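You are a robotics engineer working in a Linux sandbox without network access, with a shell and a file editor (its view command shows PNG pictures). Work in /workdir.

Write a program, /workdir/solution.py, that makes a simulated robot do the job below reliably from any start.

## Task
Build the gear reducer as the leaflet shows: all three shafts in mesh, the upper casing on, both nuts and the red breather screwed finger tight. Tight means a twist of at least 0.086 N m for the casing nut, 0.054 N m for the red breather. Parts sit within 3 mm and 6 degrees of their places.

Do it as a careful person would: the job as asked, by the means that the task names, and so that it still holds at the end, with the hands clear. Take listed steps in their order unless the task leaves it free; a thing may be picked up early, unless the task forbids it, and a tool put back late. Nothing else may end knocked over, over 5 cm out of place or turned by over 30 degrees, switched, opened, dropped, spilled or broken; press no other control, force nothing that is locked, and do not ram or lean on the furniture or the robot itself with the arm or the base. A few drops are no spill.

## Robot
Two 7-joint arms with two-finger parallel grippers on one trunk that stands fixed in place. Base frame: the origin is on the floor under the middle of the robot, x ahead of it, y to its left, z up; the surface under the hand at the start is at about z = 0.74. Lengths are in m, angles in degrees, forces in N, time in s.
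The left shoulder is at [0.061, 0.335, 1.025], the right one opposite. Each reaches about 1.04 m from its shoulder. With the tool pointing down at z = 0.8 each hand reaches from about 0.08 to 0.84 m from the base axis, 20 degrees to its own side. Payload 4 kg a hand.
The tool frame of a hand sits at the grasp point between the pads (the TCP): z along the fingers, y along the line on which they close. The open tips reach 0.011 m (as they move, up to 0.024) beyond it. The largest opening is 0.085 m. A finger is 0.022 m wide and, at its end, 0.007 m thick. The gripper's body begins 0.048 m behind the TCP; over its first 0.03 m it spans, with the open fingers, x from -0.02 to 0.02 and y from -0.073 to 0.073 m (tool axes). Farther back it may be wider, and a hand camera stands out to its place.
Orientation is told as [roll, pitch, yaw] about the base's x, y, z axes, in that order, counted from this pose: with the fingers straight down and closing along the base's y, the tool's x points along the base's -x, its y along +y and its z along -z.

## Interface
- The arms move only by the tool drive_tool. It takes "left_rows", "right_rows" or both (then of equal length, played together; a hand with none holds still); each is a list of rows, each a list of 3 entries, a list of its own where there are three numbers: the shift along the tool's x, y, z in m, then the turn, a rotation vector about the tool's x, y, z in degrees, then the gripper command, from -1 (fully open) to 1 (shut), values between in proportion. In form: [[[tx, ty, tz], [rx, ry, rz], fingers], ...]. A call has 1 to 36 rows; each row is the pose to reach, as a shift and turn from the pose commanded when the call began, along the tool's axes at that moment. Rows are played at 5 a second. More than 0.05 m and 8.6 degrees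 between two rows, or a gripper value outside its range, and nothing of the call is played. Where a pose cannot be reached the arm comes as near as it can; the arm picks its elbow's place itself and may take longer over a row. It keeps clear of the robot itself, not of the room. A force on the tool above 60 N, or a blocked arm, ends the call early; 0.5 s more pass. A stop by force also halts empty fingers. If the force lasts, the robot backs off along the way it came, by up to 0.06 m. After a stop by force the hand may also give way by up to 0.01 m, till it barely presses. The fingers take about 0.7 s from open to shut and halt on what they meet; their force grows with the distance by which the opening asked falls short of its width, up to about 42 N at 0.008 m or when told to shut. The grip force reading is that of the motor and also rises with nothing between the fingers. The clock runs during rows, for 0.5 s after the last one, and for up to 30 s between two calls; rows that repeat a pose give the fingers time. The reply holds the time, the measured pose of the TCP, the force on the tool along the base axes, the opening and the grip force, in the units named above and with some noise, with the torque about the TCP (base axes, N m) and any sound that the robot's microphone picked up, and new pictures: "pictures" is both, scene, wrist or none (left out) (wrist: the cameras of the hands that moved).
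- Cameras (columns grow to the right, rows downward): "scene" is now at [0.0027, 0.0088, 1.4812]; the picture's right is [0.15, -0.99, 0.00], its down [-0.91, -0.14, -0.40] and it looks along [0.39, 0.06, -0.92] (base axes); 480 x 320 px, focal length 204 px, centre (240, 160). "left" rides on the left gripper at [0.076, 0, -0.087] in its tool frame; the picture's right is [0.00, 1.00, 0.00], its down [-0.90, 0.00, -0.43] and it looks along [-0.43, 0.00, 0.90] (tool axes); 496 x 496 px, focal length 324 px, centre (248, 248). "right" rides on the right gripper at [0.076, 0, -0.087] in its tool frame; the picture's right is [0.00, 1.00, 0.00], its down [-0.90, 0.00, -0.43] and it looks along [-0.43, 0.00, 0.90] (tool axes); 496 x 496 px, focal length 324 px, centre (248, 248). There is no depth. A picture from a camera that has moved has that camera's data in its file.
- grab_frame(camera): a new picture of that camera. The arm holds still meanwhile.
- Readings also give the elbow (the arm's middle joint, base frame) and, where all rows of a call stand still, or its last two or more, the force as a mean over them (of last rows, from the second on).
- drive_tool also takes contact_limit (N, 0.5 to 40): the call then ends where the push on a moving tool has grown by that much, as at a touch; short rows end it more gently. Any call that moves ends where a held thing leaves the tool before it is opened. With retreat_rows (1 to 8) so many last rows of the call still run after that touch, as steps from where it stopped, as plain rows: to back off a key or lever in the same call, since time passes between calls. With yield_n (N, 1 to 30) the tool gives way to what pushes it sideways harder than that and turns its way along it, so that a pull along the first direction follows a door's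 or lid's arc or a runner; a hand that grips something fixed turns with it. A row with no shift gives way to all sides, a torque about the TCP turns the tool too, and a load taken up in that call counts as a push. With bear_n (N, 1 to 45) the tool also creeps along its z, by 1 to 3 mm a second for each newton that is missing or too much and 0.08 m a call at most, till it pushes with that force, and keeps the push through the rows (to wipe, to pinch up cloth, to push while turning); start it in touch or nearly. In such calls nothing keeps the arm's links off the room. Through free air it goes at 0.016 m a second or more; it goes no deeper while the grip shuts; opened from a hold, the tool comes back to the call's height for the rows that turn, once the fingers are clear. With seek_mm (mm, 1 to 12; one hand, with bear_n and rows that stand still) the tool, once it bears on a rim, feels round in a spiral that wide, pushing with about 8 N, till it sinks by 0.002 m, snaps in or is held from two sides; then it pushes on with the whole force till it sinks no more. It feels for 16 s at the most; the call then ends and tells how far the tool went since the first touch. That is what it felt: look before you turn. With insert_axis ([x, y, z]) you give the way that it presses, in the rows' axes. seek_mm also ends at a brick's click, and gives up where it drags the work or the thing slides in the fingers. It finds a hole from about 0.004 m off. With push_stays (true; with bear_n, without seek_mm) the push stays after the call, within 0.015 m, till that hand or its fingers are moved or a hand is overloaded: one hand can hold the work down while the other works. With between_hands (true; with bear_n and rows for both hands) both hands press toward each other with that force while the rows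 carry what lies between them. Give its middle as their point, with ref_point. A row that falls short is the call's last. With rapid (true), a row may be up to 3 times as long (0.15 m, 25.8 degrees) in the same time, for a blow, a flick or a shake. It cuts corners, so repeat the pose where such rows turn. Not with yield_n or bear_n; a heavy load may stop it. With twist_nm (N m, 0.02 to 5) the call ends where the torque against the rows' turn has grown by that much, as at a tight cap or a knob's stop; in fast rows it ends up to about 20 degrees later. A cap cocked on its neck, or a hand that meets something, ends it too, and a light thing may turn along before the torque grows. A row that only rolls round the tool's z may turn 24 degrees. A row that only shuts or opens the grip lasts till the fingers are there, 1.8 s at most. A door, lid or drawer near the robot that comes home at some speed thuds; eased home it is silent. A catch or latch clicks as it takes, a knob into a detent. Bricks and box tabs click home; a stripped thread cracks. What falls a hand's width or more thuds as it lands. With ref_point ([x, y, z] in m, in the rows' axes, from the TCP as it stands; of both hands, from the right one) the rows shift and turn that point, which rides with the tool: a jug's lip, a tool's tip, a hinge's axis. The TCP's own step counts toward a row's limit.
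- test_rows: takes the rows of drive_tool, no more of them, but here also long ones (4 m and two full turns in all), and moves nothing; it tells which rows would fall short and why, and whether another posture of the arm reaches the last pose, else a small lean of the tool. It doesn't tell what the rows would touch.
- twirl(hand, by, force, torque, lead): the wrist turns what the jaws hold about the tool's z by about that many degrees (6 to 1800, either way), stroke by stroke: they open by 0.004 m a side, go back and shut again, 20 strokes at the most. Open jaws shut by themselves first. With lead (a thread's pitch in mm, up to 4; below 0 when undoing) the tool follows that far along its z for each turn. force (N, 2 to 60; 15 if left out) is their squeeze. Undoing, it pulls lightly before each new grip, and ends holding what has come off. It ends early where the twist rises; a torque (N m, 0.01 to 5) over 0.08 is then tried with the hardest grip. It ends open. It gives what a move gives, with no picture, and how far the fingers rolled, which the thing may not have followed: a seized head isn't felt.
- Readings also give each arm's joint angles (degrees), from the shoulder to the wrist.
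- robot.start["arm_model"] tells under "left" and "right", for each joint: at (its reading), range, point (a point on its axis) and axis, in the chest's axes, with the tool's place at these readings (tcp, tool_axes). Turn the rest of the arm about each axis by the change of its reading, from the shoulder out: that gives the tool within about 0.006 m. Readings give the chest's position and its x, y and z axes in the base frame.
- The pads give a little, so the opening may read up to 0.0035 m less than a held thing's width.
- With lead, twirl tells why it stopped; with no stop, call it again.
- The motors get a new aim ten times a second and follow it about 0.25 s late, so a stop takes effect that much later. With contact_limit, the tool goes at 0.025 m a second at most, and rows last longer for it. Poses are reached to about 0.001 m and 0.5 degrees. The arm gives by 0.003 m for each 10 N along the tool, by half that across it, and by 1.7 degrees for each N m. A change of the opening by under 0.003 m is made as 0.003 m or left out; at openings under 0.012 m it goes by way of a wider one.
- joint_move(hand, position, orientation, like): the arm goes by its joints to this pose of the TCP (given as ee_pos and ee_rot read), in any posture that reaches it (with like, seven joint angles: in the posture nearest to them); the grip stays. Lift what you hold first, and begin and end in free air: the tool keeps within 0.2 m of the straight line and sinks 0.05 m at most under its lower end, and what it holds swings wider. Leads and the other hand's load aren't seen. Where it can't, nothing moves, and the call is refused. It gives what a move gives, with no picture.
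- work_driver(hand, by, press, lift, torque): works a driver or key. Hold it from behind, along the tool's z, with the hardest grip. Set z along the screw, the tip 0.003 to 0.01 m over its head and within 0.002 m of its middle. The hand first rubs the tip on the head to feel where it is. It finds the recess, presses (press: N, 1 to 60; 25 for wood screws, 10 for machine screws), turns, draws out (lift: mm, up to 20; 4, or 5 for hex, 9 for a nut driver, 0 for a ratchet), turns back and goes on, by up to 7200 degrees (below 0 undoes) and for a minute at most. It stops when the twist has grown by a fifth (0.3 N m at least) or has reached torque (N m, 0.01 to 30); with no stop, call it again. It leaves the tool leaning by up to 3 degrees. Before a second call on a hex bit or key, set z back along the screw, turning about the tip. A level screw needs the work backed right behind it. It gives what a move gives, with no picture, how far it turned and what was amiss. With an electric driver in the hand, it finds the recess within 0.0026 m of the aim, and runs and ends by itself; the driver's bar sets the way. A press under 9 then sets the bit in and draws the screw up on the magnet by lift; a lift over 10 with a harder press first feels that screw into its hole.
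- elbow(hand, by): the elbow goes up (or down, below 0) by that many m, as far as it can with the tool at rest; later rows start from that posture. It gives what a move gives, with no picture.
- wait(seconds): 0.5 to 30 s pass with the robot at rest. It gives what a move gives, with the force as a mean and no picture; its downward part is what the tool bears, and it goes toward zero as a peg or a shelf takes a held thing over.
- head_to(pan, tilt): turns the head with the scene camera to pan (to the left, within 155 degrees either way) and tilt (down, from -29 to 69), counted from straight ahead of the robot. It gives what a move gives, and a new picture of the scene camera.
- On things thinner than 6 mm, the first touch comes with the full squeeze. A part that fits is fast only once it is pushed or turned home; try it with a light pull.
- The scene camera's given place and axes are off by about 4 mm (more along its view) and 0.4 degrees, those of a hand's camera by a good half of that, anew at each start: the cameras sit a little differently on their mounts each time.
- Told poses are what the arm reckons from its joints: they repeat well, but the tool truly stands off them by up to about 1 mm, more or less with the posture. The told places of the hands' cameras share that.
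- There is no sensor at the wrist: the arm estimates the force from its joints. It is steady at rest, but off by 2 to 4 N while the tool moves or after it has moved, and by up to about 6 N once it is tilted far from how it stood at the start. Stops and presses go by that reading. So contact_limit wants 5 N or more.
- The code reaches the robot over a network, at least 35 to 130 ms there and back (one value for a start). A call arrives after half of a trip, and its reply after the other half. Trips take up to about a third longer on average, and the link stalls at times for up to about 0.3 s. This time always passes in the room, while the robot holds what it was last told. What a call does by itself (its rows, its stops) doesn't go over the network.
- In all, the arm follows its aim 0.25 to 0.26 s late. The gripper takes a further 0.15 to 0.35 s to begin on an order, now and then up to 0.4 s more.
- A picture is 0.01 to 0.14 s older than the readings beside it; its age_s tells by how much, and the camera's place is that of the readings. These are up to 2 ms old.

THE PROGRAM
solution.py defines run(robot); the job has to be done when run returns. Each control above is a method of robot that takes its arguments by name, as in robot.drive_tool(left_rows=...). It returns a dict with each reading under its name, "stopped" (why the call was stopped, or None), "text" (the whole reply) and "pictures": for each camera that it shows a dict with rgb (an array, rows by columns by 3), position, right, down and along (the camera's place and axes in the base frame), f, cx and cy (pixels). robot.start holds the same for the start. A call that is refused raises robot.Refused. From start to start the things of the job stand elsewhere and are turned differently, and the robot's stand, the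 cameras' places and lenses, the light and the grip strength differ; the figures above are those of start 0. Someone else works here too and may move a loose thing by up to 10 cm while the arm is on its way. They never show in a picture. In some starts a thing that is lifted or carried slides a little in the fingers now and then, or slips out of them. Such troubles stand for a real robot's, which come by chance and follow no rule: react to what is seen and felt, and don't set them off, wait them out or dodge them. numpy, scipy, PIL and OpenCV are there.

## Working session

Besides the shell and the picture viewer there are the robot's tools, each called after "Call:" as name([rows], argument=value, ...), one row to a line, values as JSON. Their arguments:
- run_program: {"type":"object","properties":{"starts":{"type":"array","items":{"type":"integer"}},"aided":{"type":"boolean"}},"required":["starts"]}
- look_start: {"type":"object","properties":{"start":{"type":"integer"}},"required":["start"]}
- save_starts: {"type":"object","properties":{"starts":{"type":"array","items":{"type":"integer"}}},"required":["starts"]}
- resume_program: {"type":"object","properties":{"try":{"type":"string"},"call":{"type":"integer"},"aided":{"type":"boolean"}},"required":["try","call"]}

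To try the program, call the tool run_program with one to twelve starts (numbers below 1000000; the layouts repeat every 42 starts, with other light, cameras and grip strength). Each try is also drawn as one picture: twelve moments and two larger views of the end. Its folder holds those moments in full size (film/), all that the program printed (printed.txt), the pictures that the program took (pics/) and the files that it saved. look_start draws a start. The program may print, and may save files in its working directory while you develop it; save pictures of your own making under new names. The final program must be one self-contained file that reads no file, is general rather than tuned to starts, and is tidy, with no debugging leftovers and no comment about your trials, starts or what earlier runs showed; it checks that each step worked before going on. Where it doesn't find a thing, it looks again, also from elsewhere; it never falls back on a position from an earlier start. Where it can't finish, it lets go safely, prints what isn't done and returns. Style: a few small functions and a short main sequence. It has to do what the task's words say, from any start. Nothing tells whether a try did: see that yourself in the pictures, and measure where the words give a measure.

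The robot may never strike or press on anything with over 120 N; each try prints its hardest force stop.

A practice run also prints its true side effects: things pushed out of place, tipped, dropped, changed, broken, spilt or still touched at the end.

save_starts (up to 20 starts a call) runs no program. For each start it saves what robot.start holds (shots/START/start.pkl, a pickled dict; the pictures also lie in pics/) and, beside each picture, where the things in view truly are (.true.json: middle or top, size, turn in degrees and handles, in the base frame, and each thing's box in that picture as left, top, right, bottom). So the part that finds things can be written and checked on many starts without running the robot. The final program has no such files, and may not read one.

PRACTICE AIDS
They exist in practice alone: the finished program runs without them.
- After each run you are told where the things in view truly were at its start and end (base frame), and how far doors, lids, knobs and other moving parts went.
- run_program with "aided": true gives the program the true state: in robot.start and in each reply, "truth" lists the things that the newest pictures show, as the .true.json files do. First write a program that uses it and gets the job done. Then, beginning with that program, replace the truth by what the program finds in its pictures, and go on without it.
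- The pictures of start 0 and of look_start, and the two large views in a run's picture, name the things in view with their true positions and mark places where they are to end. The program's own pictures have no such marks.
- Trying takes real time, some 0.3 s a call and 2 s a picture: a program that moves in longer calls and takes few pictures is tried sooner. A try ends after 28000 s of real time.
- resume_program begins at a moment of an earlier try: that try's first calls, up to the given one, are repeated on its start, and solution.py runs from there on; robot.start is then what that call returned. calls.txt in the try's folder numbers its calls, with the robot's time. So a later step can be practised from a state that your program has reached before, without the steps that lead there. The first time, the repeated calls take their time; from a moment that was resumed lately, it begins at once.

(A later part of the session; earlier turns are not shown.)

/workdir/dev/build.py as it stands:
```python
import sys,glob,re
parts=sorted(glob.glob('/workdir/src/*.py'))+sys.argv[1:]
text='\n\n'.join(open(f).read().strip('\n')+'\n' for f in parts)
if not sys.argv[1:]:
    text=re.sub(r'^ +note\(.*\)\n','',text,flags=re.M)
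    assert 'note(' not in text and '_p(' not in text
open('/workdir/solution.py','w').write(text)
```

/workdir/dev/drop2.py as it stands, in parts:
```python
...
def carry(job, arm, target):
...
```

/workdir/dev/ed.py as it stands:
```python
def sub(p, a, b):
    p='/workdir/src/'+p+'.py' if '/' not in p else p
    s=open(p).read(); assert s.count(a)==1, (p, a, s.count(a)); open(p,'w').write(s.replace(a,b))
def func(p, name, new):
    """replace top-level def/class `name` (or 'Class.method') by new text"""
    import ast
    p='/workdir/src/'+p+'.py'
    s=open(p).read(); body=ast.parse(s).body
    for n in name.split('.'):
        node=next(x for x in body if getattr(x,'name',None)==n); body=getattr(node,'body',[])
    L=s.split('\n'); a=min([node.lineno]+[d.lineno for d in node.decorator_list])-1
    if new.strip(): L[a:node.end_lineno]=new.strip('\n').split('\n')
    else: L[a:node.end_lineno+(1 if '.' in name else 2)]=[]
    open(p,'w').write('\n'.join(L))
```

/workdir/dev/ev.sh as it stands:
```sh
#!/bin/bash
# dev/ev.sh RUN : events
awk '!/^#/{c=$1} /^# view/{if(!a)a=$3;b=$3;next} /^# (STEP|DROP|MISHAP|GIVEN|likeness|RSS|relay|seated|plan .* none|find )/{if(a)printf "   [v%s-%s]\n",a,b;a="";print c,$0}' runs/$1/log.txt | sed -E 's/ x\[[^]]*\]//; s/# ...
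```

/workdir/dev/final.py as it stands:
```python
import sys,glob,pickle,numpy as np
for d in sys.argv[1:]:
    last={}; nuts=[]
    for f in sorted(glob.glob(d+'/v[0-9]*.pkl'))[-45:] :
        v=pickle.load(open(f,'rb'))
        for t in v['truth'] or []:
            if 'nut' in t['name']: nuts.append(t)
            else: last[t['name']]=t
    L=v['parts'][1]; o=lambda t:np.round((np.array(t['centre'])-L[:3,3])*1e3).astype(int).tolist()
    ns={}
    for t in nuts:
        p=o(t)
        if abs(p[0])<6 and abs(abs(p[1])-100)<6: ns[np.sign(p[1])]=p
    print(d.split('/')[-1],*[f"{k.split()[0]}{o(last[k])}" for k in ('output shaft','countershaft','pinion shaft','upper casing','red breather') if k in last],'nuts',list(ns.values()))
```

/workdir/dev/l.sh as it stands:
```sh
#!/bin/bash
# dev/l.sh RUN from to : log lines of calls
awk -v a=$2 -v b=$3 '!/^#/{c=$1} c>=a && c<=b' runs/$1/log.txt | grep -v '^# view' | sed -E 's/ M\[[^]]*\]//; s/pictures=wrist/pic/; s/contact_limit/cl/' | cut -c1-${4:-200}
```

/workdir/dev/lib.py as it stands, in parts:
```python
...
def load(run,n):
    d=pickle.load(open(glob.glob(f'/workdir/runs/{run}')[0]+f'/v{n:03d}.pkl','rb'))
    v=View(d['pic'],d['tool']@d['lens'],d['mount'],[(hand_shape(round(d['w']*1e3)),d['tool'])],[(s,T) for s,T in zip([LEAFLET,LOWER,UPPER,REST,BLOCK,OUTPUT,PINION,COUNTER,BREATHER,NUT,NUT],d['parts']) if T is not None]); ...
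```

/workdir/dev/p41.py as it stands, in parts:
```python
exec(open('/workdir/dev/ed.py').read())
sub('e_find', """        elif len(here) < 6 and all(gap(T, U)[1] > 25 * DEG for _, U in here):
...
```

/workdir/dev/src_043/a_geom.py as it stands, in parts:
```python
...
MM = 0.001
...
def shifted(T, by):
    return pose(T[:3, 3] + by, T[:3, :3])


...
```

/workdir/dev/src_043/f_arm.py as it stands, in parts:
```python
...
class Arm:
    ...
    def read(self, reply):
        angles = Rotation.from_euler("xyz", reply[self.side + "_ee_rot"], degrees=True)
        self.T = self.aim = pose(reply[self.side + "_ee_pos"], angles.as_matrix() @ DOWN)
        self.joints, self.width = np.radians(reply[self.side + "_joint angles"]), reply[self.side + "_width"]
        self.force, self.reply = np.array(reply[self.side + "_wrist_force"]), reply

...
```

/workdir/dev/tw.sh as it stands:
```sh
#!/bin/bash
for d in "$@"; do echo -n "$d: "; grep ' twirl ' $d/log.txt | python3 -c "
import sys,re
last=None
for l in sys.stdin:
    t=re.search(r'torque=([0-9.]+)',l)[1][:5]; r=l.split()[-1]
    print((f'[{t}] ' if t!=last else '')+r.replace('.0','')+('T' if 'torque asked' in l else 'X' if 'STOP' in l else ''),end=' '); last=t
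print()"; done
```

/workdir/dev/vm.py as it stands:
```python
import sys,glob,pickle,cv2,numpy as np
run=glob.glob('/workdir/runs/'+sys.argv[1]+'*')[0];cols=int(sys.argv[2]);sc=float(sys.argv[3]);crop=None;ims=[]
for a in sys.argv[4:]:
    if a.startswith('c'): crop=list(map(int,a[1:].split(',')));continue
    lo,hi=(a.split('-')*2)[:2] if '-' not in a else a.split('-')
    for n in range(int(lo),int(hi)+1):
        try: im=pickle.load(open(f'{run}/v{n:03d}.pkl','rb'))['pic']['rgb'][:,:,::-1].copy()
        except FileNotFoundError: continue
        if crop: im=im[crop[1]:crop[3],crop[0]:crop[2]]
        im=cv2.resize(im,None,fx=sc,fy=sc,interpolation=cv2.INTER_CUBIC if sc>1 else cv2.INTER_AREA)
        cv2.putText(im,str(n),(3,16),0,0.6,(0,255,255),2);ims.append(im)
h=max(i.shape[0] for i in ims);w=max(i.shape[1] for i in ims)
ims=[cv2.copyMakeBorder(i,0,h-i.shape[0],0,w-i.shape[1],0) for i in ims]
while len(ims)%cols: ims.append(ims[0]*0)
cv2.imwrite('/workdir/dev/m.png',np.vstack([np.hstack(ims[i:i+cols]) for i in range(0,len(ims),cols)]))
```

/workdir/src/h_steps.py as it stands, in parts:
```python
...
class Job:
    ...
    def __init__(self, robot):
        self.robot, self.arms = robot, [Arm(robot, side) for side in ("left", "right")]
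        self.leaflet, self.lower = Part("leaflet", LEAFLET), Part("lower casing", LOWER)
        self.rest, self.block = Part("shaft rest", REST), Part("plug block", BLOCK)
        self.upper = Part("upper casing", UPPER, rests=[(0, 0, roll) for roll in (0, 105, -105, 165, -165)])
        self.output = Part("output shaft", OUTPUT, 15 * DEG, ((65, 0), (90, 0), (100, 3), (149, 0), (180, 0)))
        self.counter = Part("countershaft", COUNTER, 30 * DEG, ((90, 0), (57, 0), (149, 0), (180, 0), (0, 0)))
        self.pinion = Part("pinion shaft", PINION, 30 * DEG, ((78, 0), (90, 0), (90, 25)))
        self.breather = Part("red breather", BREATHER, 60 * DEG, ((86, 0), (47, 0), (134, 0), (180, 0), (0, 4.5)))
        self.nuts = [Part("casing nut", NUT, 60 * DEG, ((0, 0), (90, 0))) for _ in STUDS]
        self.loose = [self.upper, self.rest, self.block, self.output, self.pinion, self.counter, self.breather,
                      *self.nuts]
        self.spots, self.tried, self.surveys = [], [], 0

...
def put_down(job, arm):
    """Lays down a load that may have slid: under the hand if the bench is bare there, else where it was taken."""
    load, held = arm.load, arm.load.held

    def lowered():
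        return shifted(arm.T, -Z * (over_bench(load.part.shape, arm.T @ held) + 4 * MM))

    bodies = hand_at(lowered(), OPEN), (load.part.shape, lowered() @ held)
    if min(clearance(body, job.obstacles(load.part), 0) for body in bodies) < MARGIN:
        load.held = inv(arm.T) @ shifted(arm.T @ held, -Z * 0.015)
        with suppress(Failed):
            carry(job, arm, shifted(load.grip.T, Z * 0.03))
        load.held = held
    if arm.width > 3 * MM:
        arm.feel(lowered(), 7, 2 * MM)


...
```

```bash
cd /workdir && dev/l.sh 045_start72 160 186 200; python3 dev/vm.py 045_start72 4 0.6 45-48 >/dev/null; cp dev/m.png dev/m1.png; python3 dev/vm.py 045_start72 4 0.6 67-70
```

```text
160 301.9 l D 1 pic p[428.4 458.3 864.8] r[0.0 35.1 89.9] F[1.1 -1.2 0.7] w85.1 g0.1 q[-27.0 40.0 20.0 99.0 -38.0 75.0 156.0]   
162 304.0 l D 7 p[429.1 410.9 876.3] r[-0.2 4.9 90.3] F[1.1 -0.9 -1.0] w85.1 g0.1 q[5.0 25.0 29.0 114.0 -22.0 48.0 127.0]   
163 304.8 l D 1 pic p[429.0 411.0 876.2] r[-0.1 5.0 90.3] F[1.0 -1.1 -1.0] w85.1 g0.0 q[5.0 25.0 29.0 114.0 -22.0 48.0 127.0]   
# settle pinion shaft v[45, 46] [428.2, 412.5, 781.7] z[0.802, 0.597, -0.012] x[-0.302, 0.388, -0.871] moved [-0.5, 0.2, -0.4] s[0.57, 0.5]
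# plan pinion shaft left grip [428.4, 412.7, 807.1] z[-0.009, -0.007, -1.0] x[-0.598, 0.802, 0.0] to [429.8, 94.4, 819.5] z[-0.0, 0.0, -1.0] x[0.0, 1.0, 0.0]
165 310.7 l D 21 p[428.5 412.0 858.8] r[0.6 -1.7 -115.1] F[0.6 1.0 0.2] w85.1 g0.0 q[32.0 41.0 70.0 116.0 -47.0 59.0 -3.0]   
166 313.3 l D 10 p[428.7 412.6 851.8] r[-0.6 -0.1 -53.4] F[1.2 -1.1 -1.4] w85.1 g0.0 q[36.0 52.0 83.0 117.0 -56.0 69.0 -55.0]   
167 315.8 l elbow hand=left by=0.2 p[429.0 412.7 852.0] r[-0.6 -0.1 -53.4] F[-0.4 -1.2 -1.5] w85.1 g0.1 q[10.0 28.0 32.0 116.0 -22.0 43.0 -92.0]   
168 316.6 l D 1 pic p[428.8 412.6 851.9] r[-0.6 -0.1 -53.4] F[-0.5 -1.2 -1.4] w85.1 g0.1 q[10.0 28.0 32.0 116.0 -22.0 43.0 -92.0]   
# reach_for PINION v[47] [428.0, 411.6, 782.0] z[0.806, 0.592, -0.008] x[-0.297, 0.393, -0.87] moved [-0.2, -0.9, 0.3] [0.2, -0.2, -0.4] s[0.59]
169 318.2 l D 3 p[428.8 412.6 851.8] r[-0.6 -0.1 -53.4] F[-0.6 -1.2 -1.4] w67.3 g0.0 q[10.0 28.0 32.0 116.0 -22.0 43.0 -92.0]   
170 319.2 l D 2 p[427.5 412.2 827.3] r[-0.4 0.4 -53.4] F[-0.1 -0.5 -0.7] w67.3 g0.0 q[9.0 30.0 30.0 118.0 -24.0 38.0 -90.0]   
171 321.2 l D 7 cl=10 p[428.6 412.3 807.4] r[-0.7 0.0 -53.9] F[-1.3 -2.1 -0.7] w67.3 g0.1 q[7.0 33.0 28.0 118.0 -26.0 36.0 -87.0]   
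172 323.3 l D 3 p[428.1 412.3 807.4] r[-0.7 0.0 -53.9] F[-0.9 -2.2 -0.1] w56.1 g22.5 q[7.0 33.0 28.0 118.0 -26.0 36.0 -87.0]   
173 324.6 l D 4 p[428.2 412.3 821.6] r[-0.7 0.0 -53.9] F[0.2 0.2 -3.7] w56.1 g22.5 q[8.0 31.0 29.0 118.0 -25.0 38.0 -88.0]   
174 325.4 l D 1 pic p[427.9 412.3 821.3] r[-0.7 0.0 -53.9] F[0.4 0.1 -3.8] w56.1 g22.6 q[8.0 31.0 29.0 118.0 -25.0 38.0 -88.0]   
# check_load PINION v[48] [428.1, 411.5, 795.9] z[0.805, 0.593, -0.006] x[-0.299, 0.397, -0.868] moved [0.3, -0.1, -0.0] [0.3, 0.1, 0.1] s[0.58]
176 328.5 l D 4 p[464.4 422.7 835.6] r[-0.8 0.0 -53.9] F[-0.9 -2.8 -1.8] w56.1 g23.3 q[8.0 33.0 30.0 110.0 -24.0 44.0 -90.0]   
# DROP pinion shaft early [464.6, 421.8, 810.2] z[0.805, 0.593, -0.007] x[-0.3, 0.396, -0.868]
177 330.1 l D 3 p[464.7 422.8 835.7] r[-0.7 0.0 -53.9] F[0.4 -2.4 -0.3] w64.7 g0.3 q[8.0 33.0 30.0 110.0 -24.0 44.0 -90.0]   
178 332.1 l D 3 p[465.8 423.4 837.2] r[-0.3 0.0 -53.8] F[1.6 -2.3 2.1] w12.5 g23.2 q[8.0 33.0 30.0 110.0 -24.0 44.0 -90.0]   
# carry FAILED dropped on purpose
# MISHAP dropped on purpose
# ENDED 4 call 178 cpu 3
# STEP 5 pinion shaft
179 333.2 l wait seconds=0.5 p[465.8 423.4 837.3] r[-0.3 0.0 -53.8] F[1.5 -2.4 1.9] w12.5 g22.9 q[8.0 33.0 30.0 110.0 -24.0 44.0 -90.0]   
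181 334.9 l D 5 p[427.5 410.7 839.4] r[-0.7 0.0 -53.8] F[1.1 0.1 6.7] w9.9 g23.2 q[10.0 29.0 31.0 117.0 -23.0 41.0 -90.0]   
# carry  [0.1s]
182 336.6 l D 30 cl=7 p[428.0 410.3 834.9] r[-0.8 0.2 -53.8] F[0.9 -0.8 -1.2] w9.9 g23.1 q[10.0 30.0 31.0 117.0 -23.0 40.0 -90.0] STOP stopped in row 6 (left hand): the force on the tool changed by as
183 338.1 l D 29 cl=7 p[427.7 410.7 833.9] r[-0.8 0.2 -53.9] F[0.7 -0.4 -0.7] w9.9 g22.9 q[10.0 30.0 31.0 117.0 -23.0 40.0 -90.0] STOP stopped in row 4 (left hand): the force on the tool changed by as
184 339.2 l D 28 cl=7 p[427.6 410.8 833.9] r[-0.7 0.2 -53.8] F[1.7 -0.1 -1.0] w9.9 g22.7 q[10.0 30.0 31.0 117.0 -23.0 40.0 -90.0] STOP stopped in row 3 (left hand): the force on the tool changed by as
185 341.2 l D 3 p[427.6 410.8 833.9] r[-0.7 0.1 -53.9] F[1.3 -0.2 0.0] w21.1 g0.0 q[10.0 30.0 31.0 117.0 -23.0 40.0 -90.0]   
186 342.8 l D 5 p[427.6 410.9 879.2] r[-0.7 0.1 -53.9] F[0.4 -1.6 0.2] w21.1 g0.0 q[13.0 25.0 34.0 114.0 -19.0 47.0 -94.0]   
```

View /workdir/dev/m1.png

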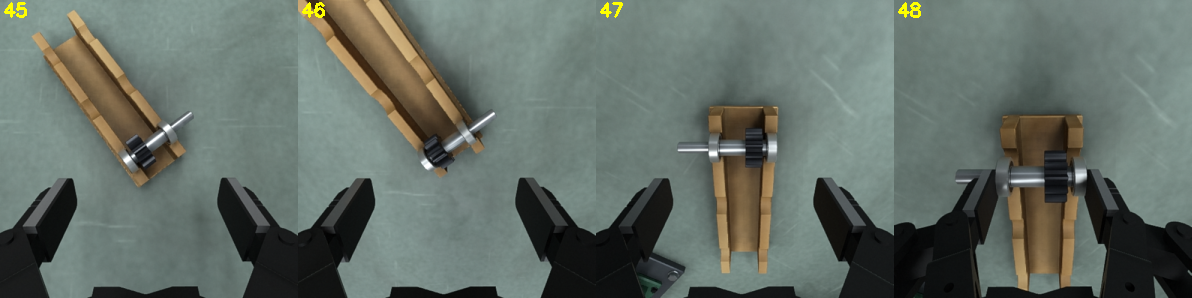

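View /workdir/dev/m.png

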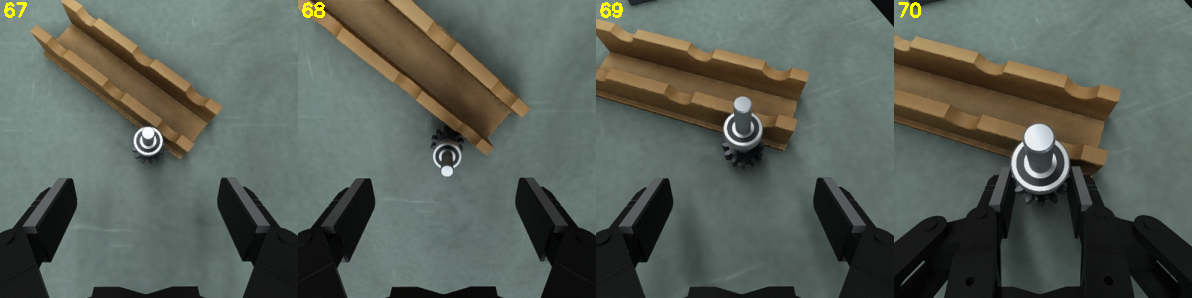

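```bash
cd /workdir && python3 - <<'E'
exec(open('/workdir/dev/ed.py').read())
sub('h_steps','''    load, held = arm.load, arm.load.held

    def lowered():''','''    load, held = arm.load, arm.load.held
    caught_anew = abs(arm.width - load.grip.width) > 5 * MM
    sag = np.clip(load.part.shape.radius * caught_anew, 0.015, 0.06)

    def lowered():''')
sub('h_steps','shifted(arm.T @ held, -Z * 0.015)','shifted(arm.T @ held, -Z * sag)')
sub('h_steps','carry(job, arm, shifted(load.grip.T, Z * 0.03))','carry(job, arm, shifted(load.grip.T, Z * (sag + 0.015)))')
E
for r in 73 74 75 76 77; do echo == $r; dev/ev.sh 045_start$r 150 | grep -v "seated\|^   \[v"; done
```

```text
== 73
95 STEP 2 output shaft
110 MISHAP the left arm: stopped in row 3 (left hand): the held thing left the tool
110 STEP 3 output shaft
171 likeness output shaft [0.44, 0.0, 0.44]
171 find output shaft [747.4, 124.7, 768.9] z[0.021, -0.907, 0.42] [24.9s]
200 STEP 4 countershaft
207 plan countershaft none
222 relay countershaft [7.1s]
252 STEP 5 pinion shaft
271 DROP pinion shaft early [482.5, 320.3, 810.4] z[0.983, 0.181, 0.014]
273 MISHAP dropped on purpose
273 STEP 6 pinion shaft
334 likeness pinion shaft [0.38, 0.0, 0.38]
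334 find pinion shaft [499.9, 395.4, 758.2] z[0.589, -0.794, 0.153] [28.1s]
352 MISHAP the left arm: stopped in row 6 (left hand): the held thing left the tool
352 STEP 7 pinion shaft
412 likeness pinion shaft [0.37, 0.0, 0.38]
412 find pinion shaft [553.4, 358.6, 756.8] z[-0.973, -0.141, 0.181] [31.5s]
444 STEP 8 upper casing
474 STEP 9 casing nut
525 STEP 10 casing nut
544 MISHAP the left arm: stopped in row 15 (left hand): the held thing left the tool
544 STEP 11 casing nut
604 likeness casing nut [0.53, 0.0, 0.56]
604 find casing nut [419.4, 39.0, 745.6] z[0.146, 0.04, -0.988] [18.3s]
623 MISHAP the left arm: stopped in row 10 (left hand): the held thing left the tool
623 STEP 12 casing nut
685 likeness casing nut [0.64, 0.0, 0.63]
685 find casing nut [617.8, 62.6, 745.5] z[0.037, 0.059, 0.998] [18.6s]
737 STEP 13 red breather
762 DROP red breather over block [498.1, -389.4, 774.3] z[0.01, 0.011, 1.0]
764 MISHAP dropped on purpose
764 STEP 14 red breather
874 DROP red breather early [505.5, -363.3, 780.5] z[-0.009, -0.007, 1.0]
876 MISHAP dropped on purpose
876 STEP 15 red breather
1017 RSS 423
== 74
95 STEP 2 output shaft
125 STEP 3 countershaft
154 STEP 4 pinion shaft
171 DROP pinion shaft early [635.1, 405.0, 810.0] z[0.941, 0.339, 0.005]
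173 MISHAP dropped on purpose
173 STEP 5 pinion shaft
233 likeness pinion shaft [0.38, 0.0, 0.37]
233 find pinion shaft [590.5, 390.7, 757.4] z[0.924, 0.348, 0.157] [27.7s]
265 STEP 6 upper casing
297 STEP 7 casing nut
316 DROP casing nut over block [553.5, -240.3, 777.4] z[0.006, 0.003, 1.0]
318 MISHAP dropped on purpose
318 STEP 8 casing nut
428 STEP 9 casing nut
434 plan casing nut none
450 relay casing nut [6.6s]
500 STEP 10 red breather
527 DROP red breather over block [544.0, -236.1, 774.5] z[-0.009, -0.024, 1.0]
529 MISHAP dropped on purpose
529 STEP 11 red breather
637 DROP red breather early [564.1, -230.8, 779.6] z[0.009, -0.005, 1.0]
639 MISHAP dropped on purpose
639 STEP 12 red breather
776 RSS 412
== 75
96 STEP 2 output shaft
127 STEP 3 countershaft
158 STEP 4 pinion shaft
176 DROP pinion shaft early [514.3, 353.9, 810.1] z[1.0, 0.015, 0.013]
178 MISHAP dropped on purpose
178 STEP 5 pinion shaft
239 likeness pinion shaft [0.34, 0.0, 0.39]
239 find pinion shaft [511.4, 358.3, 785.8] z[0.967, -0.003, 0.253] [28.5s]
268 STEP 6 upper casing
298 STEP 7 casing nut
319 DROP casing nut over block [455.4, -336.1, 777.2] z[0.008, 0.005, 1.0]
321 MISHAP dropped on purpose
321 STEP 8 casing nut
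435 STEP 9 casing nut
482 STEP 10 red breather
494 plan red breather none
505 relay FAILED the right arm: stopped in row 6 (right hand): the held thing left the tool
505 MISHAP the right arm: stopped in row 6 (right hand): the held thing left the tool
505 STEP 11 red breather
565 likeness red breather [0.57, 0.0, 0.57]
565 find red breather [541.4, -175.9, 758.8] z[0.035, -0.035, -0.999] [31.4s]
577 plan red breather none
594 relay red breather [8.3s]
612 DROP red breather over block [439.0, -333.1, 774.9] z[0.001, -0.016, 1.0]
614 MISHAP dropped on purpose
614 STEP 12 red breather
699 MISHAP the right arm: stopped in row 9 (right hand): the held thing left the tool
699 STEP 13 red breather
762 likeness red breather [0.53, 0.0, 0.53]
762 find red breather [456.9, -265.7, 750.5] z[-0.531, -0.845, 0.058] [26.9s]
810 DROP red breather early [484.6, -330.9, 779.8] z[-0.008, 0.007, 1.0]
812 MISHAP dropped on purpose
812 STEP 14 red breather
872 likeness red breather [0.51, 0.0, 0.51]
872 find red breather [479.8, -330.9, 748.6] z[-0.54, -0.111, 0.834] [25.5s]
949 RSS 438
== 76
96 STEP 2 output shaft
126 STEP 3 countershaft
156 STEP 4 pinion shaft
174 DROP pinion shaft early [615.0, 355.0, 809.7] z[0.831, -0.557, 0.005]
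176 MISHAP dropped on purpose
176 STEP 5 pinion shaft
236 likeness pinion shaft [0.43, 0.0, 0.43]
236 find pinion shaft [616.0, 362.8, 786.3] z[0.789, -0.561, 0.252] [29.1s]
267 STEP 6 upper casing
298 STEP 7 casing nut
317 DROP casing nut over block [381.7, -274.4, 777.3] z[0.011, 0.007, 1.0]
319 MISHAP dropped on purpose
319 STEP 8 casing nut
428 STEP 9 casing nut
476 STEP 10 red breather
499 DROP red breather over block [392.2, -273.0, 776.1] z[0.005, -0.003, 1.0]
501 MISHAP dropped on purpose
501 STEP 11 red breather
610 DROP red breather early [415.0, -280.0, 779.6] z[-0.012, 0.001, 1.0]
612 MISHAP dropped on purpose
612 STEP 12 red breather
752 RSS 421
== 77
95 STEP 2 output shaft
126 STEP 3 countershaft
143 MISHAP the left arm: stopped in row 28 (left hand): the held thing left the tool
143 STEP 4 countershaft
203 likeness countershaft [0.55, 0.0, 0.55]
203 find countershaft [609.2, 298.4, 768.1] z[-0.006, -0.002, -1.0] [37.2s]
210 plan countershaft none
227 relay countershaft [5.1s]
258 STEP 5 pinion shaft
275 DROP pinion shaft early [536.9, 233.1, 809.9] z[0.998, -0.059, 0.013]
277 MISHAP dropped on purpose
277 STEP 6 pinion shaft
339 likeness pinion shaft [0.44, 0.0, 0.44]
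339 find pinion shaft [537.0, 230.4, 781.7] z[0.998, -0.056, -0.0] [28.8s]
371 STEP 7 upper casing
404 STEP 8 casing nut
422 DROP casing nut over block [506.5, -443.4, 777.7] z[0.0, -0.009, 1.0]
424 MISHAP dropped on purpose
424 STEP 9 casing nut
533 STEP 10 casing nut
583 STEP 11 red breather
596 plan red breather none
611 relay red breather [8.2s]
629 DROP red breather over block [497.9, -437.4, 775.4] z[-0.001, 0.001, 1.0]
631 MISHAP dropped on purpose
631 STEP 12 red breather
742 DROP red breather early [515.6, -429.9, 779.9] z[-0.015, -0.006, 1.0]
744 MISHAP dropped on purpose
744 STEP 13 red breather
808 likeness red breather [0.49, 0.0, 0.48]
808 find red breather [558.2, -478.5, 749.4] z[0.414, 0.907, 0.078] [24.7s]
892 RSS 473
```

```bash
cd /workdir && python3 - <<'E'
exec(open('/workdir/dev/ed.py').read())
sub('h_steps','((78, 0), (90, 0), (90, 25)))','((78, 0), (90, 0), (90, 25), (180, 0)))')
E
python3 dev/reg.py 043_start146 043_start149 045_start74 045_start77 2>&1 | cut -c1-250; python3 dev/build.py dev/hooks.py; awk 'length>120{print FILENAME": "FNR}' src/*.py
```

```text
043_start146 54s upper 0mm 0d 0.64 | shaft 0mm 0d 0.51 | plug 0mm 0d 0.62 | output 0mm 0d 0.41 | pinion 0mm 0d 0.45 | countershaft 0mm 0d 0.37 | red 0mm 0d 0.45 | casing 1mm 7d 0.55 | casing 1mm 4d 0.54
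043_start149 47s upper 0mm 0d 0.61 | shaft 0mm 0d 0.54 | plug 0mm 0d 0.6 | output 0mm 0d 0.36 | pinion 0mm 0d 0.41 | countershaft 0mm 0d 0.42 | red 0mm 0d 0.43 | casing 2mm 5d 0.5 | casing 1mm 3d 0.53
045_start74 48s upper 0mm 0d 0.67 | shaft 0mm 0d 0.48 | plug 0mm 0d 0.72 | output 0mm 0d 0.37 | pinion 0mm 0d 0.38 | countershaft 0mm 0d 0.33 | red 0mm 0d 0.42 | casing 1mm 4d 0.56 | casing 2mm 3d 0.5
045_start77 47s upper 0mm 0d 0.66 | shaft 0mm 0d 0.54 | plug 0mm 0d 0.75 | output 0mm 0d 0.4 | pinion 0mm 0d 0.45 | countershaft 0mm 0d 0.43 | red 0mm 0d 0.45 | casing 1mm 1d 0.61 | casing 1mm 1d 0.54
```

Call:
run_program(starts=[152,153,154,155,156,157], aided=true)

```text
start 152: the program ran to its end; ended at 1265 s after 472 calls; force stops 0; side effects: none; picture: runs/046_start152/film.png
truly, at the start (base frame, m): output shaft middle [0.621, 0.137, 0.762], turned 116.0 degrees; countershaft middle [0.476, 0.406, 0.772], turned -84.0 degrees; pinion shaft middle [0.508, 0.318, 0.782], turned -87.0 degrees; upper casing middle [0.658, -0.218, 0.764], turned 64.0 degrees; casing nut middle [0.422, 0.109, 0.745], turned -10.0 degrees; casing nut middle [0.629, 0.06, 0.745], turned 27.0 degrees; red breather middle [0.608, -0.369, 0.75], turned -24.0 degrees; shaft rest middle [0.526, 0.24, 0.758], turned -87.0 degrees; plug block middle [0.495, -0.38, 0.746], turned -90.0 degrees
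truly, at the end (base frame, m): upper casing middle [0.53, -0.058, 0.818], turned -90.0 degrees; red breather middle [0.53, -0.072, 0.848], turned -138.0 degrees; plug block middle [0.495, -0.38, 0.746], turned -90.0 degrees
the red breather is not where it was
The gear reducer is built.

start 153: the program ran to its end; ended at 1202 s after 441 calls; force stops 0; side effects: none; picture: runs/046_start153/film.png
truly, at the start (base frame, m): output shaft middle [0.606, 0.114, 0.762], turned 31.0 degrees; countershaft middle [0.662, -0.095, 0.772], turned 180.0 degrees; pinion shaft middle [0.404, 0.284, 0.782], turned -102.0 degrees; upper casing middle [0.64, -0.3, 0.764], turned -95.0 degrees; casing nut middle [0.375, -0.339, 0.745], turned 95.0 degrees; casing nut middle [0.607, -0.022, 0.745], turned 141.0 degrees; red breather middle [0.551, -0.257, 0.75], turned 145.0 degrees; shaft rest middle [0.401, 0.205, 0.758], turned -102.0 degrees; plug block middle [0.445, -0.38, 0.746], turned -90.0 degrees
truly, at the end (base frame, m): upper casing middle [0.48, -0.058, 0.818], turned -90.0 degrees; red breather middle [0.48, -0.072, 0.848], turned -129.0 degrees; plug block middle [0.445, -0.38, 0.746], turned -90.0 degrees
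the left arm: stopped in row 36 (left hand): the held thing left the tool
The gear reducer is built.

start 154: the program ran to its end; ended at 1302 s after 490 calls; force stops 0; side effects: none; picture: runs/046_start154/film.png
truly, at the start (base frame, m): output shaft middle [0.544, 0.061, 0.768], turned 155.0 degrees; countershaft middle [0.364, 0.088, 0.772], turned -73.0 degrees; pinion shaft middle [0.457, 0.332, 0.782], turned -61.0 degrees; upper casing middle [0.605, -0.318, 0.764], turned 140.0 degrees; casing nut middle [0.575, -0.115, 0.745], turned 49.0 degrees; casing nut middle [0.43, -0.308, 0.745], turned 103.0 degrees; red breather middle [0.597, -0.035, 0.75], turned 56.0 degrees; shaft rest middle [0.507, 0.27, 0.758], turned -61.0 degrees; leaflet middle [0.775, 0.038, 0.873], turned -91.0 degrees; plug block middle [0.445, -0.38, 0.746], turned -90.0 degrees
truly, at the end (base frame, m): upper casing middle [0.48, -0.058, 0.818], turned -90.0 degrees; red breather middle [0.48, -0.072, 0.848], turned -129.0 degrees; plug block middle [0.442, -0.38, 0.746], turned -90.0 degrees; shaft rest middle [0.507, 0.27, 0.758], turned -61.0 degrees
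the countershaft is not where it was
The gear reducer is built.

start 155: the program ran to its end; ended at 1264 s after 478 calls; force stops 0; side effects: none; picture: runs/046_start155/film.png
truly, at the start (base frame, m): output shaft middle [0.667, 0.137, 0.762], turned -16.0 degrees; countershaft middle [0.438, 0.292, 0.772], turned -79.0 degrees; pinion shaft middle [0.599, 0.386, 0.782], turned -93.0 degrees; upper casing middle [0.676, -0.126, 0.764], turned 92.0 degrees; casing nut middle [0.338, -0.217, 0.745], turned 48.0 degrees; casing nut middle [0.458, -0.183, 0.745], turned 22.0 degrees; red breather middle [0.416, -0.031, 0.75], turned -87.0 degrees; plug block middle [0.495, -0.28, 0.746], turned -90.0 degrees; shaft rest middle [0.609, 0.307, 0.758], turned -93.0 degrees
truly, at the end (base frame, m): upper casing middle [0.53, 0.042, 0.818], turned -90.0 degrees; red breather middle [0.53, 0.028, 0.848], turned -57.0 degrees; plug block middle [0.494, -0.28, 0.746], turned -90.0 degrees
the left arm: stopped in row 4 (left hand): the held thing left the tool
The gear reducer is built.

start 156: the program ran to its end; ended at 1161 s after 397 calls; force stops 0; side effects: none; picture: runs/046_start156/film.png
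truly, at the start (base frame, m): output shaft middle [0.286, 0.292, 0.762], turned 18.0 degrees; countershaft middle [0.303, 0.121, 0.772], turned 136.0 degrees; pinion shaft middle [0.417, 0.404, 0.782], turned -53.0 degrees; upper casing middle [0.522, -0.268, 0.764], turned -58.0 degrees; casing nut middle [0.57, -0.017, 0.745], turned 146.0 degrees; red breather middle [0.327, -0.274, 0.75], turned 173.0 degrees; shaft rest middle [0.475, 0.35, 0.758], turned -53.0 degrees; plug block middle [0.395, -0.28, 0.746], turned -90.0 degrees; leaflet middle [0.756, 0.013, 0.873], turned -86.0 degrees
truly, at the end (base frame, m): output shaft middle [0.445, 0.005, 0.794], turned -90.0 degrees; pinion shaft middle [0.416, 0.095, 0.794], turned -90.0 degrees; upper casing middle [0.43, 0.042, 0.818], turned -90.0 degrees; casing nut middle [0.43, 0.142, 0.821], turned 113.0 degrees; red breather middle [0.43, 0.028, 0.848], turned -59.0 degrees; shaft rest middle [0.475, 0.35, 0.758], turned -53.0 degrees; plug block middle [0.395, -0.28, 0.746], turned -90.0 degrees
The gear reducer is built.

start 157: the program ran to its end; ended at 1862 s after 768 calls; force stops 0; side effects: none; picture: runs/046_start157/film.png
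truly, at the start (base frame, m): output shaft middle [0.697, 0.157, 0.762], turned -60.0 degrees; countershaft middle [0.619, -0.069, 0.772], turned -44.0 degrees; pinion shaft middle [0.431, 0.321, 0.782], turned -80.0 degrees; upper casing middle [0.675, -0.347, 0.764], turned -87.0 degrees; casing nut middle [0.628, 0.02, 0.745], turned 45.0 degrees; casing nut middle [0.391, -0.168, 0.745], turned 149.0 degrees; red breather middle [0.469, -0.294, 0.75], turned -31.0 degrees; plug block middle [0.495, -0.38, 0.746], turned -90.0 degrees; shaft rest middle [0.458, 0.247, 0.758], turned -80.0 degrees; leaflet middle [0.86, -0.143, 0.873], turned -98.0 degrees
truly, at the end (base frame, m): output shaft middle [0.545, -0.095, 0.794], turned -90.0 degrees; pinion shaft middle [0.516, -0.005, 0.794], turned -90.0 degrees; upper casing middle [0.53, -0.058, 0.818], turned -90.0 degrees; casing nut middle [0.53, 0.042, 0.821], turned -84.0 degrees; plug block middle [0.495, -0.38, 0.746], turned -90.0 degrees; shaft rest middle [0.458, 0.247, 0.758], turned -80.0 degrees
the left arm: stopped in row 21 (left hand): the held thing left the tool
the right arm: stopped in row 4 (right hand): the held thing left the tool
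the right arm: stopped in row 4 (right hand): the held thing left the tool
the left arm: stopped in row 7 (left hand): the held thing left the tool
The gear reducer is built.
```

```bash
cd /workdir; python3 dev/final.py runs/046_start15[2-7]; dev/tw.sh runs/046_start15[2-7]; dev/ev.sh 046_start157 150 | grep -v "seated\|^   \[v"; grep -n "STEP 9" runs/046_start154/log.txt
```

```text
046_start152 output[15, -37, 0] countershaft[-1, 8, 0] pinion[-13, 53, 0] upper[0, 0, 24] red[0, -14, 54] nuts [[0, -100, 27], [0, 100, 27]]
046_start153 output[16, -37, 0] countershaft[1, 8, 0] pinion[-13, 53, 0] upper[1, 0, 24] red[1, -14, 54] nuts [[1, -100, 27], [1, 100, 27]]
046_start154 output[15, -37, 0] countershaft[0, 8, 0] pinion[-13, 53, 0] upper[0, 0, 24] red[0, -14, 54] nuts [[0, -100, 27], [0, 100, 27]]
046_start155 output[15, -37, 0] countershaft[0, 8, 0] pinion[-14, 53, 0] upper[0, 0, 24] red[0, -14, 54] nuts [[0, -100, 27], [0, 100, 27]]
046_start156 output[15, -37, 0] countershaft[0, 8, 0] pinion[-14, 53, 0] upper[0, 0, 24] red[0, -14, 54] nuts [[0, -100, 27], [0, 100, 27]]
046_start157 output[15, -37, 0] countershaft[0, 8, 0] pinion[-14, 53, 0] upper[0, 0, 24] red[0, -14, 54] nuts [[0, -100, 27], [0, 100, 27]]
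runs/046_start152: [0.22] 540 540 540 181T 2T 540 540 540 185T 2T [0.18] 540 540 210T 0T 
runs/046_start153: [0.164] 540 540 540 163T 2T [0.161] 540 540 540 185T 2T [0.159] 540 540 195T 1T 
runs/046_start154: [0.22] 540 540 540 189T 1T 540 540 540 184T 2T [0.18] 540 540 195T 2T 
runs/046_start155: [0.174] 540 540 540 169T 2T 540 540 540 175T 2T [0.166] 540 540 210T 0T 
runs/046_start156: [0.144] 540 540 540 189T 2T [0.149] 540 540 540 159T 2T [0.145] 540 540 195T 1T 
runs/046_start157: [0.165] 540 540 540 181T 1T [0.161] 540 540 540 200T 2T [0.162] 540 540 211T 1T 
95 STEP 2 output shaft
113 MISHAP the left arm: stopped in row 21 (left hand): the held thing left the tool
113 STEP 3 output shaft
174 likeness output shaft [0.38, 0.25, 0.38]
174 find output shaft [650.2, 19.9, 768.7] z[-0.906, 0.003, 0.423] [25.1s]
174 likeness casing nut [0.57]
174 find casing nut [778.2, 12.0, 745.8] z[-0.228, -0.038, 0.973] [2.8s]
205 STEP 4 countershaft
213 plan countershaft none
228 relay countershaft [5.4s]
244 MISHAP the right arm: stopped in row 4 (right hand): the held thing left the tool
244 STEP 5 countershaft
323 MISHAP the right arm: stopped in row 4 (right hand): the held thing left the tool
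323 STEP 6 countershaft
419 STEP 7 pinion shaft
452 STEP 8 upper casing
483 STEP 9 casing nut
490 plan casing nut none
507 relay casing nut [7.7s]
558 STEP 10 casing nut
578 MISHAP the left arm: stopped in row 7 (left hand): the held thing left the tool
578 STEP 11 casing nut
638 likeness casing nut [0.57, 0.0, 0.57]
638 find casing nut [633.7, 127.1, 744.9] z[0.002, 0.01, -1.0] [14.9s]
687 STEP 12 red breather
768 RSS 423
528:# STEP 9 red breather
```

Call:
run_program(starts=[158,159,160,161,168,169], aided=true)

```text
start 158: the program ran to its end; ended at 2752 s after 1879 calls; force stops 0; side effects: gr middle on the floor; picture: runs/047_start158/film.png
truly, at the start (base frame, m): output shaft middle [0.747, 0.144, 0.762], turned -38.0 degrees; countershaft middle [0.418, 0.158, 0.772], turned -114.0 degrees; pinion shaft middle [0.65, 0.429, 0.782], turned -70.0 degrees; upper casing middle [0.637, -0.226, 0.764], turned -84.0 degrees; casing nut middle [0.825, -0.083, 0.745], turned 135.0 degrees; casing nut middle [0.505, -0.122, 0.745], turned -155.0 degrees; red breather middle [0.422, 0.071, 0.75], turned -98.0 degrees; plug block middle [0.545, -0.23, 0.746], turned -90.0 degrees; shaft rest middle [0.689, 0.36, 0.758], turned -70.0 degrees
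truly, at the end (base frame, m): output shaft middle [0.596, 0.055, 0.794], turned -90.0 degrees; countershaft middle [-0.112, -0.64, 0.026], turned 138.0 degrees; pinion shaft middle [0.65, 0.429, 0.782], turned -70.0 degrees; upper casing middle [0.637, -0.226, 0.764], turned -84.0 degrees; red breather middle [0.422, 0.071, 0.75], turned -98.0 degrees
the countershaft is not where it was
the countershaft was not found
the countershaft was not found
the countershaft was not found
the countershaft was not found
the countershaft was not found
the countershaft was not found
the countershaft was not found
the countershaft was not found
the countershaft was not found
the countershaft was not found
the countershaft was not found
the countershaft was not found
the countershaft was not found
the countershaft was not found
the countershaft was not found
Not done: countershaft, pinion shaft, upper casing, casing nut, casing nut, red breather

start 159: the program ran to its end; ended at 1179 s after 415 calls; force stops 0; side effects: none; picture: runs/047_start159/film.png
truly, at the start (base frame, m): output shaft middle [0.639, -0.004, 0.762], turned 34.0 degrees; countershaft middle [0.519, 0.147, 0.771], turned 45.0 degrees; pinion shaft middle [0.482, 0.358, 0.782], turned -89.0 degrees; upper casing middle [0.357, -0.156, 0.764], turned -96.0 degrees; casing nut middle [0.569, -0.258, 0.745], turned -174.0 degrees; casing nut middle [0.611, -0.098, 0.745], turned -160.0 degrees; red breather middle [0.561, -0.186, 0.75], turned -138.0 degrees; plug block middle [0.445, -0.33, 0.746], turned -90.0 degrees; shaft rest middle [0.497, 0.28, 0.758], turned -89.0 degrees
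truly, at the end (base frame, m): output shaft middle [0.496, -0.045, 0.794], turned -90.0 degrees; pinion shaft middle [0.466, 0.045, 0.794], turned -90.0 degrees; upper casing middle [0.48, -0.008, 0.818], turned -90.0 degrees; casing nut middle [0.48, -0.108, 0.821], turned -109.0 degrees; plug block middle [0.445, -0.33, 0.746], turned -90.0 degrees; shaft rest middle [0.497, 0.28, 0.758], turned -89.0 degrees
The gear reducer is built.

start 160: the program ran to its end; ended at 1156 s after 390 calls; force stops 0; side effects: none; picture: runs/047_start160/film.png
truly, at the start (base frame, m): output shaft middle [0.314, 0.246, 0.762], turned 41.0 degrees; countershaft middle [0.582, 0.045, 0.766], turned 23.0 degrees; pinion shaft middle [0.592, 0.378, 0.782], turned -124.0 degrees; upper casing middle [0.286, -0.151, 0.764], turned -95.0 degrees; casing nut middle [0.465, -0.156, 0.745], turned 91.0 degrees; casing nut middle [0.532, -0.075, 0.745], turned -7.0 degrees; red breather middle [0.601, -0.25, 0.75], turned -132.0 degrees; shaft rest middle [0.56, 0.306, 0.758], turned -124.0 degrees; plug block middle [0.395, -0.28, 0.746], turned -90.0 degrees
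truly, at the end (base frame, m): output shaft middle [0.446, 0.005, 0.794], turned -90.0 degrees; pinion shaft middle [0.417, 0.095, 0.794], turned -90.0 degrees; upper casing middle [0.43, 0.042, 0.818], turned -90.0 degrees; casing nut middle [0.43, -0.058, 0.821], turned 144.0 degrees; red breather middle [0.43, 0.028, 0.848], turned -163.0 degrees; plug block middle [0.395, -0.28, 0.746], turned -90.0 degrees; shaft rest middle [0.561, 0.306, 0.758], turned -124.0 degrees
The gear reducer is built.

start 161: the program ran to its end; ended at 1585 s after 672 calls; force stops 0; side effects: none; picture: runs/047_start161/film.png
truly, at the start (base frame, m): output shaft middle [0.704, 0.234, 0.762], turned 45.0 degrees; countershaft middle [0.425, 0.035, 0.772], turned -136.0 degrees; pinion shaft middle [0.522, 0.233, 0.782], turned -93.0 degrees; upper casing middle [0.619, -0.392, 0.764], turned -108.0 degrees; casing nut middle [0.619, -0.164, 0.745], turned 109.0 degrees; casing nut middle [0.338, -0.267, 0.745], turned -87.0 degrees; red breather middle [0.418, -0.153, 0.75], turned 165.0 degrees; shaft rest middle [0.531, 0.154, 0.758], turned -93.0 degrees
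truly, at the end (base frame, m): upper casing middle [0.53, -0.108, 0.818], turned -90.0 degrees; red breather middle [0.53, -0.122, 0.848], turned -84.0 degrees; plug block middle [0.494, -0.43, 0.746], turned -90.0 degrees
the upper casing has shifted in the fingers
the right arm: stopped in row 12 (right hand): the held thing left the tool
the right arm: stopped in row 27 (right hand): the held thing left the tool
The gear reducer is built.

start 168: the program ran to its end; ended at 1414 s after 561 calls; force stops 0; side effects: none; picture: runs/047_start168/film.png
truly, at the start (base frame, m): output shaft middle [0.351, -0.072, 0.762], turned 177.0 degrees; countershaft middle [0.598, 0.087, 0.772], turned -88.0 degrees; pinion shaft middle [0.477, 0.337, 0.782], turned -74.0 degrees; upper casing middle [0.476, -0.258, 0.764], turned -11.0 degrees; casing nut middle [0.507, -0.432, 0.745], turned 153.0 degrees; casing nut middle [0.344, -0.405, 0.745], turned -161.0 degrees; red breather middle [0.562, -0.348, 0.75], turned -137.0 degrees; plug block middle [0.445, -0.38, 0.746], turned -90.0 degrees; shaft rest middle [0.512, 0.265, 0.758], turned -74.0 degrees
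truly, at the end (base frame, m): upper casing middle [0.48, -0.058, 0.818], turned -90.0 degrees; plug block middle [0.445, -0.38, 0.746], turned -90.0 degrees
the right arm: stopped in row 27 (right hand): the held thing left the tool
the right arm: stopped in row 11 (right hand): the held thing left the tool
The gear reducer is built.

start 169: the program ran to its end; ended at 1196 s after 417 calls; force stops 0; side effects: none; picture: runs/047_start169/film.png
truly, at the start (base frame, m): output shaft middle [0.737, 0.12, 0.762], turned -88.0 degrees; countershaft middle [0.746, -0.076, 0.772], turned 89.0 degrees; pinion shaft middle [0.554, 0.232, 0.782], turned -93.0 degrees; upper casing middle [0.681, -0.349, 0.764], turned -109.0 degrees; casing nut middle [0.698, -0.16, 0.745], turned 109.0 degrees; casing nut middle [0.49, -0.089, 0.745], turned -19.0 degrees; red breather middle [0.445, -0.233, 0.75], turned 71.0 degrees; shaft rest middle [0.563, 0.153, 0.758], turned -93.0 degrees; plug block middle [0.545, -0.43, 0.746], turned -90.0 degrees
truly, at the end (base frame, m): output shaft middle [0.595, -0.145, 0.794], turned -90.0 degrees; countershaft middle [0.58, -0.1, 0.794], turned -90.0 degrees; pinion shaft middle [0.566, -0.055, 0.794], turned -90.0 degrees; upper casing middle [0.58, -0.108, 0.818], turned -90.0 degrees; casing nut middle [0.58, -0.008, 0.821], turned -169.0 degrees; casing nut middle [0.58, -0.208, 0.821], turned 105.0 degrees; plug block middle [0.545, -0.43, 0.746], turned -90.0 degrees
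The gear reducer is built.
```

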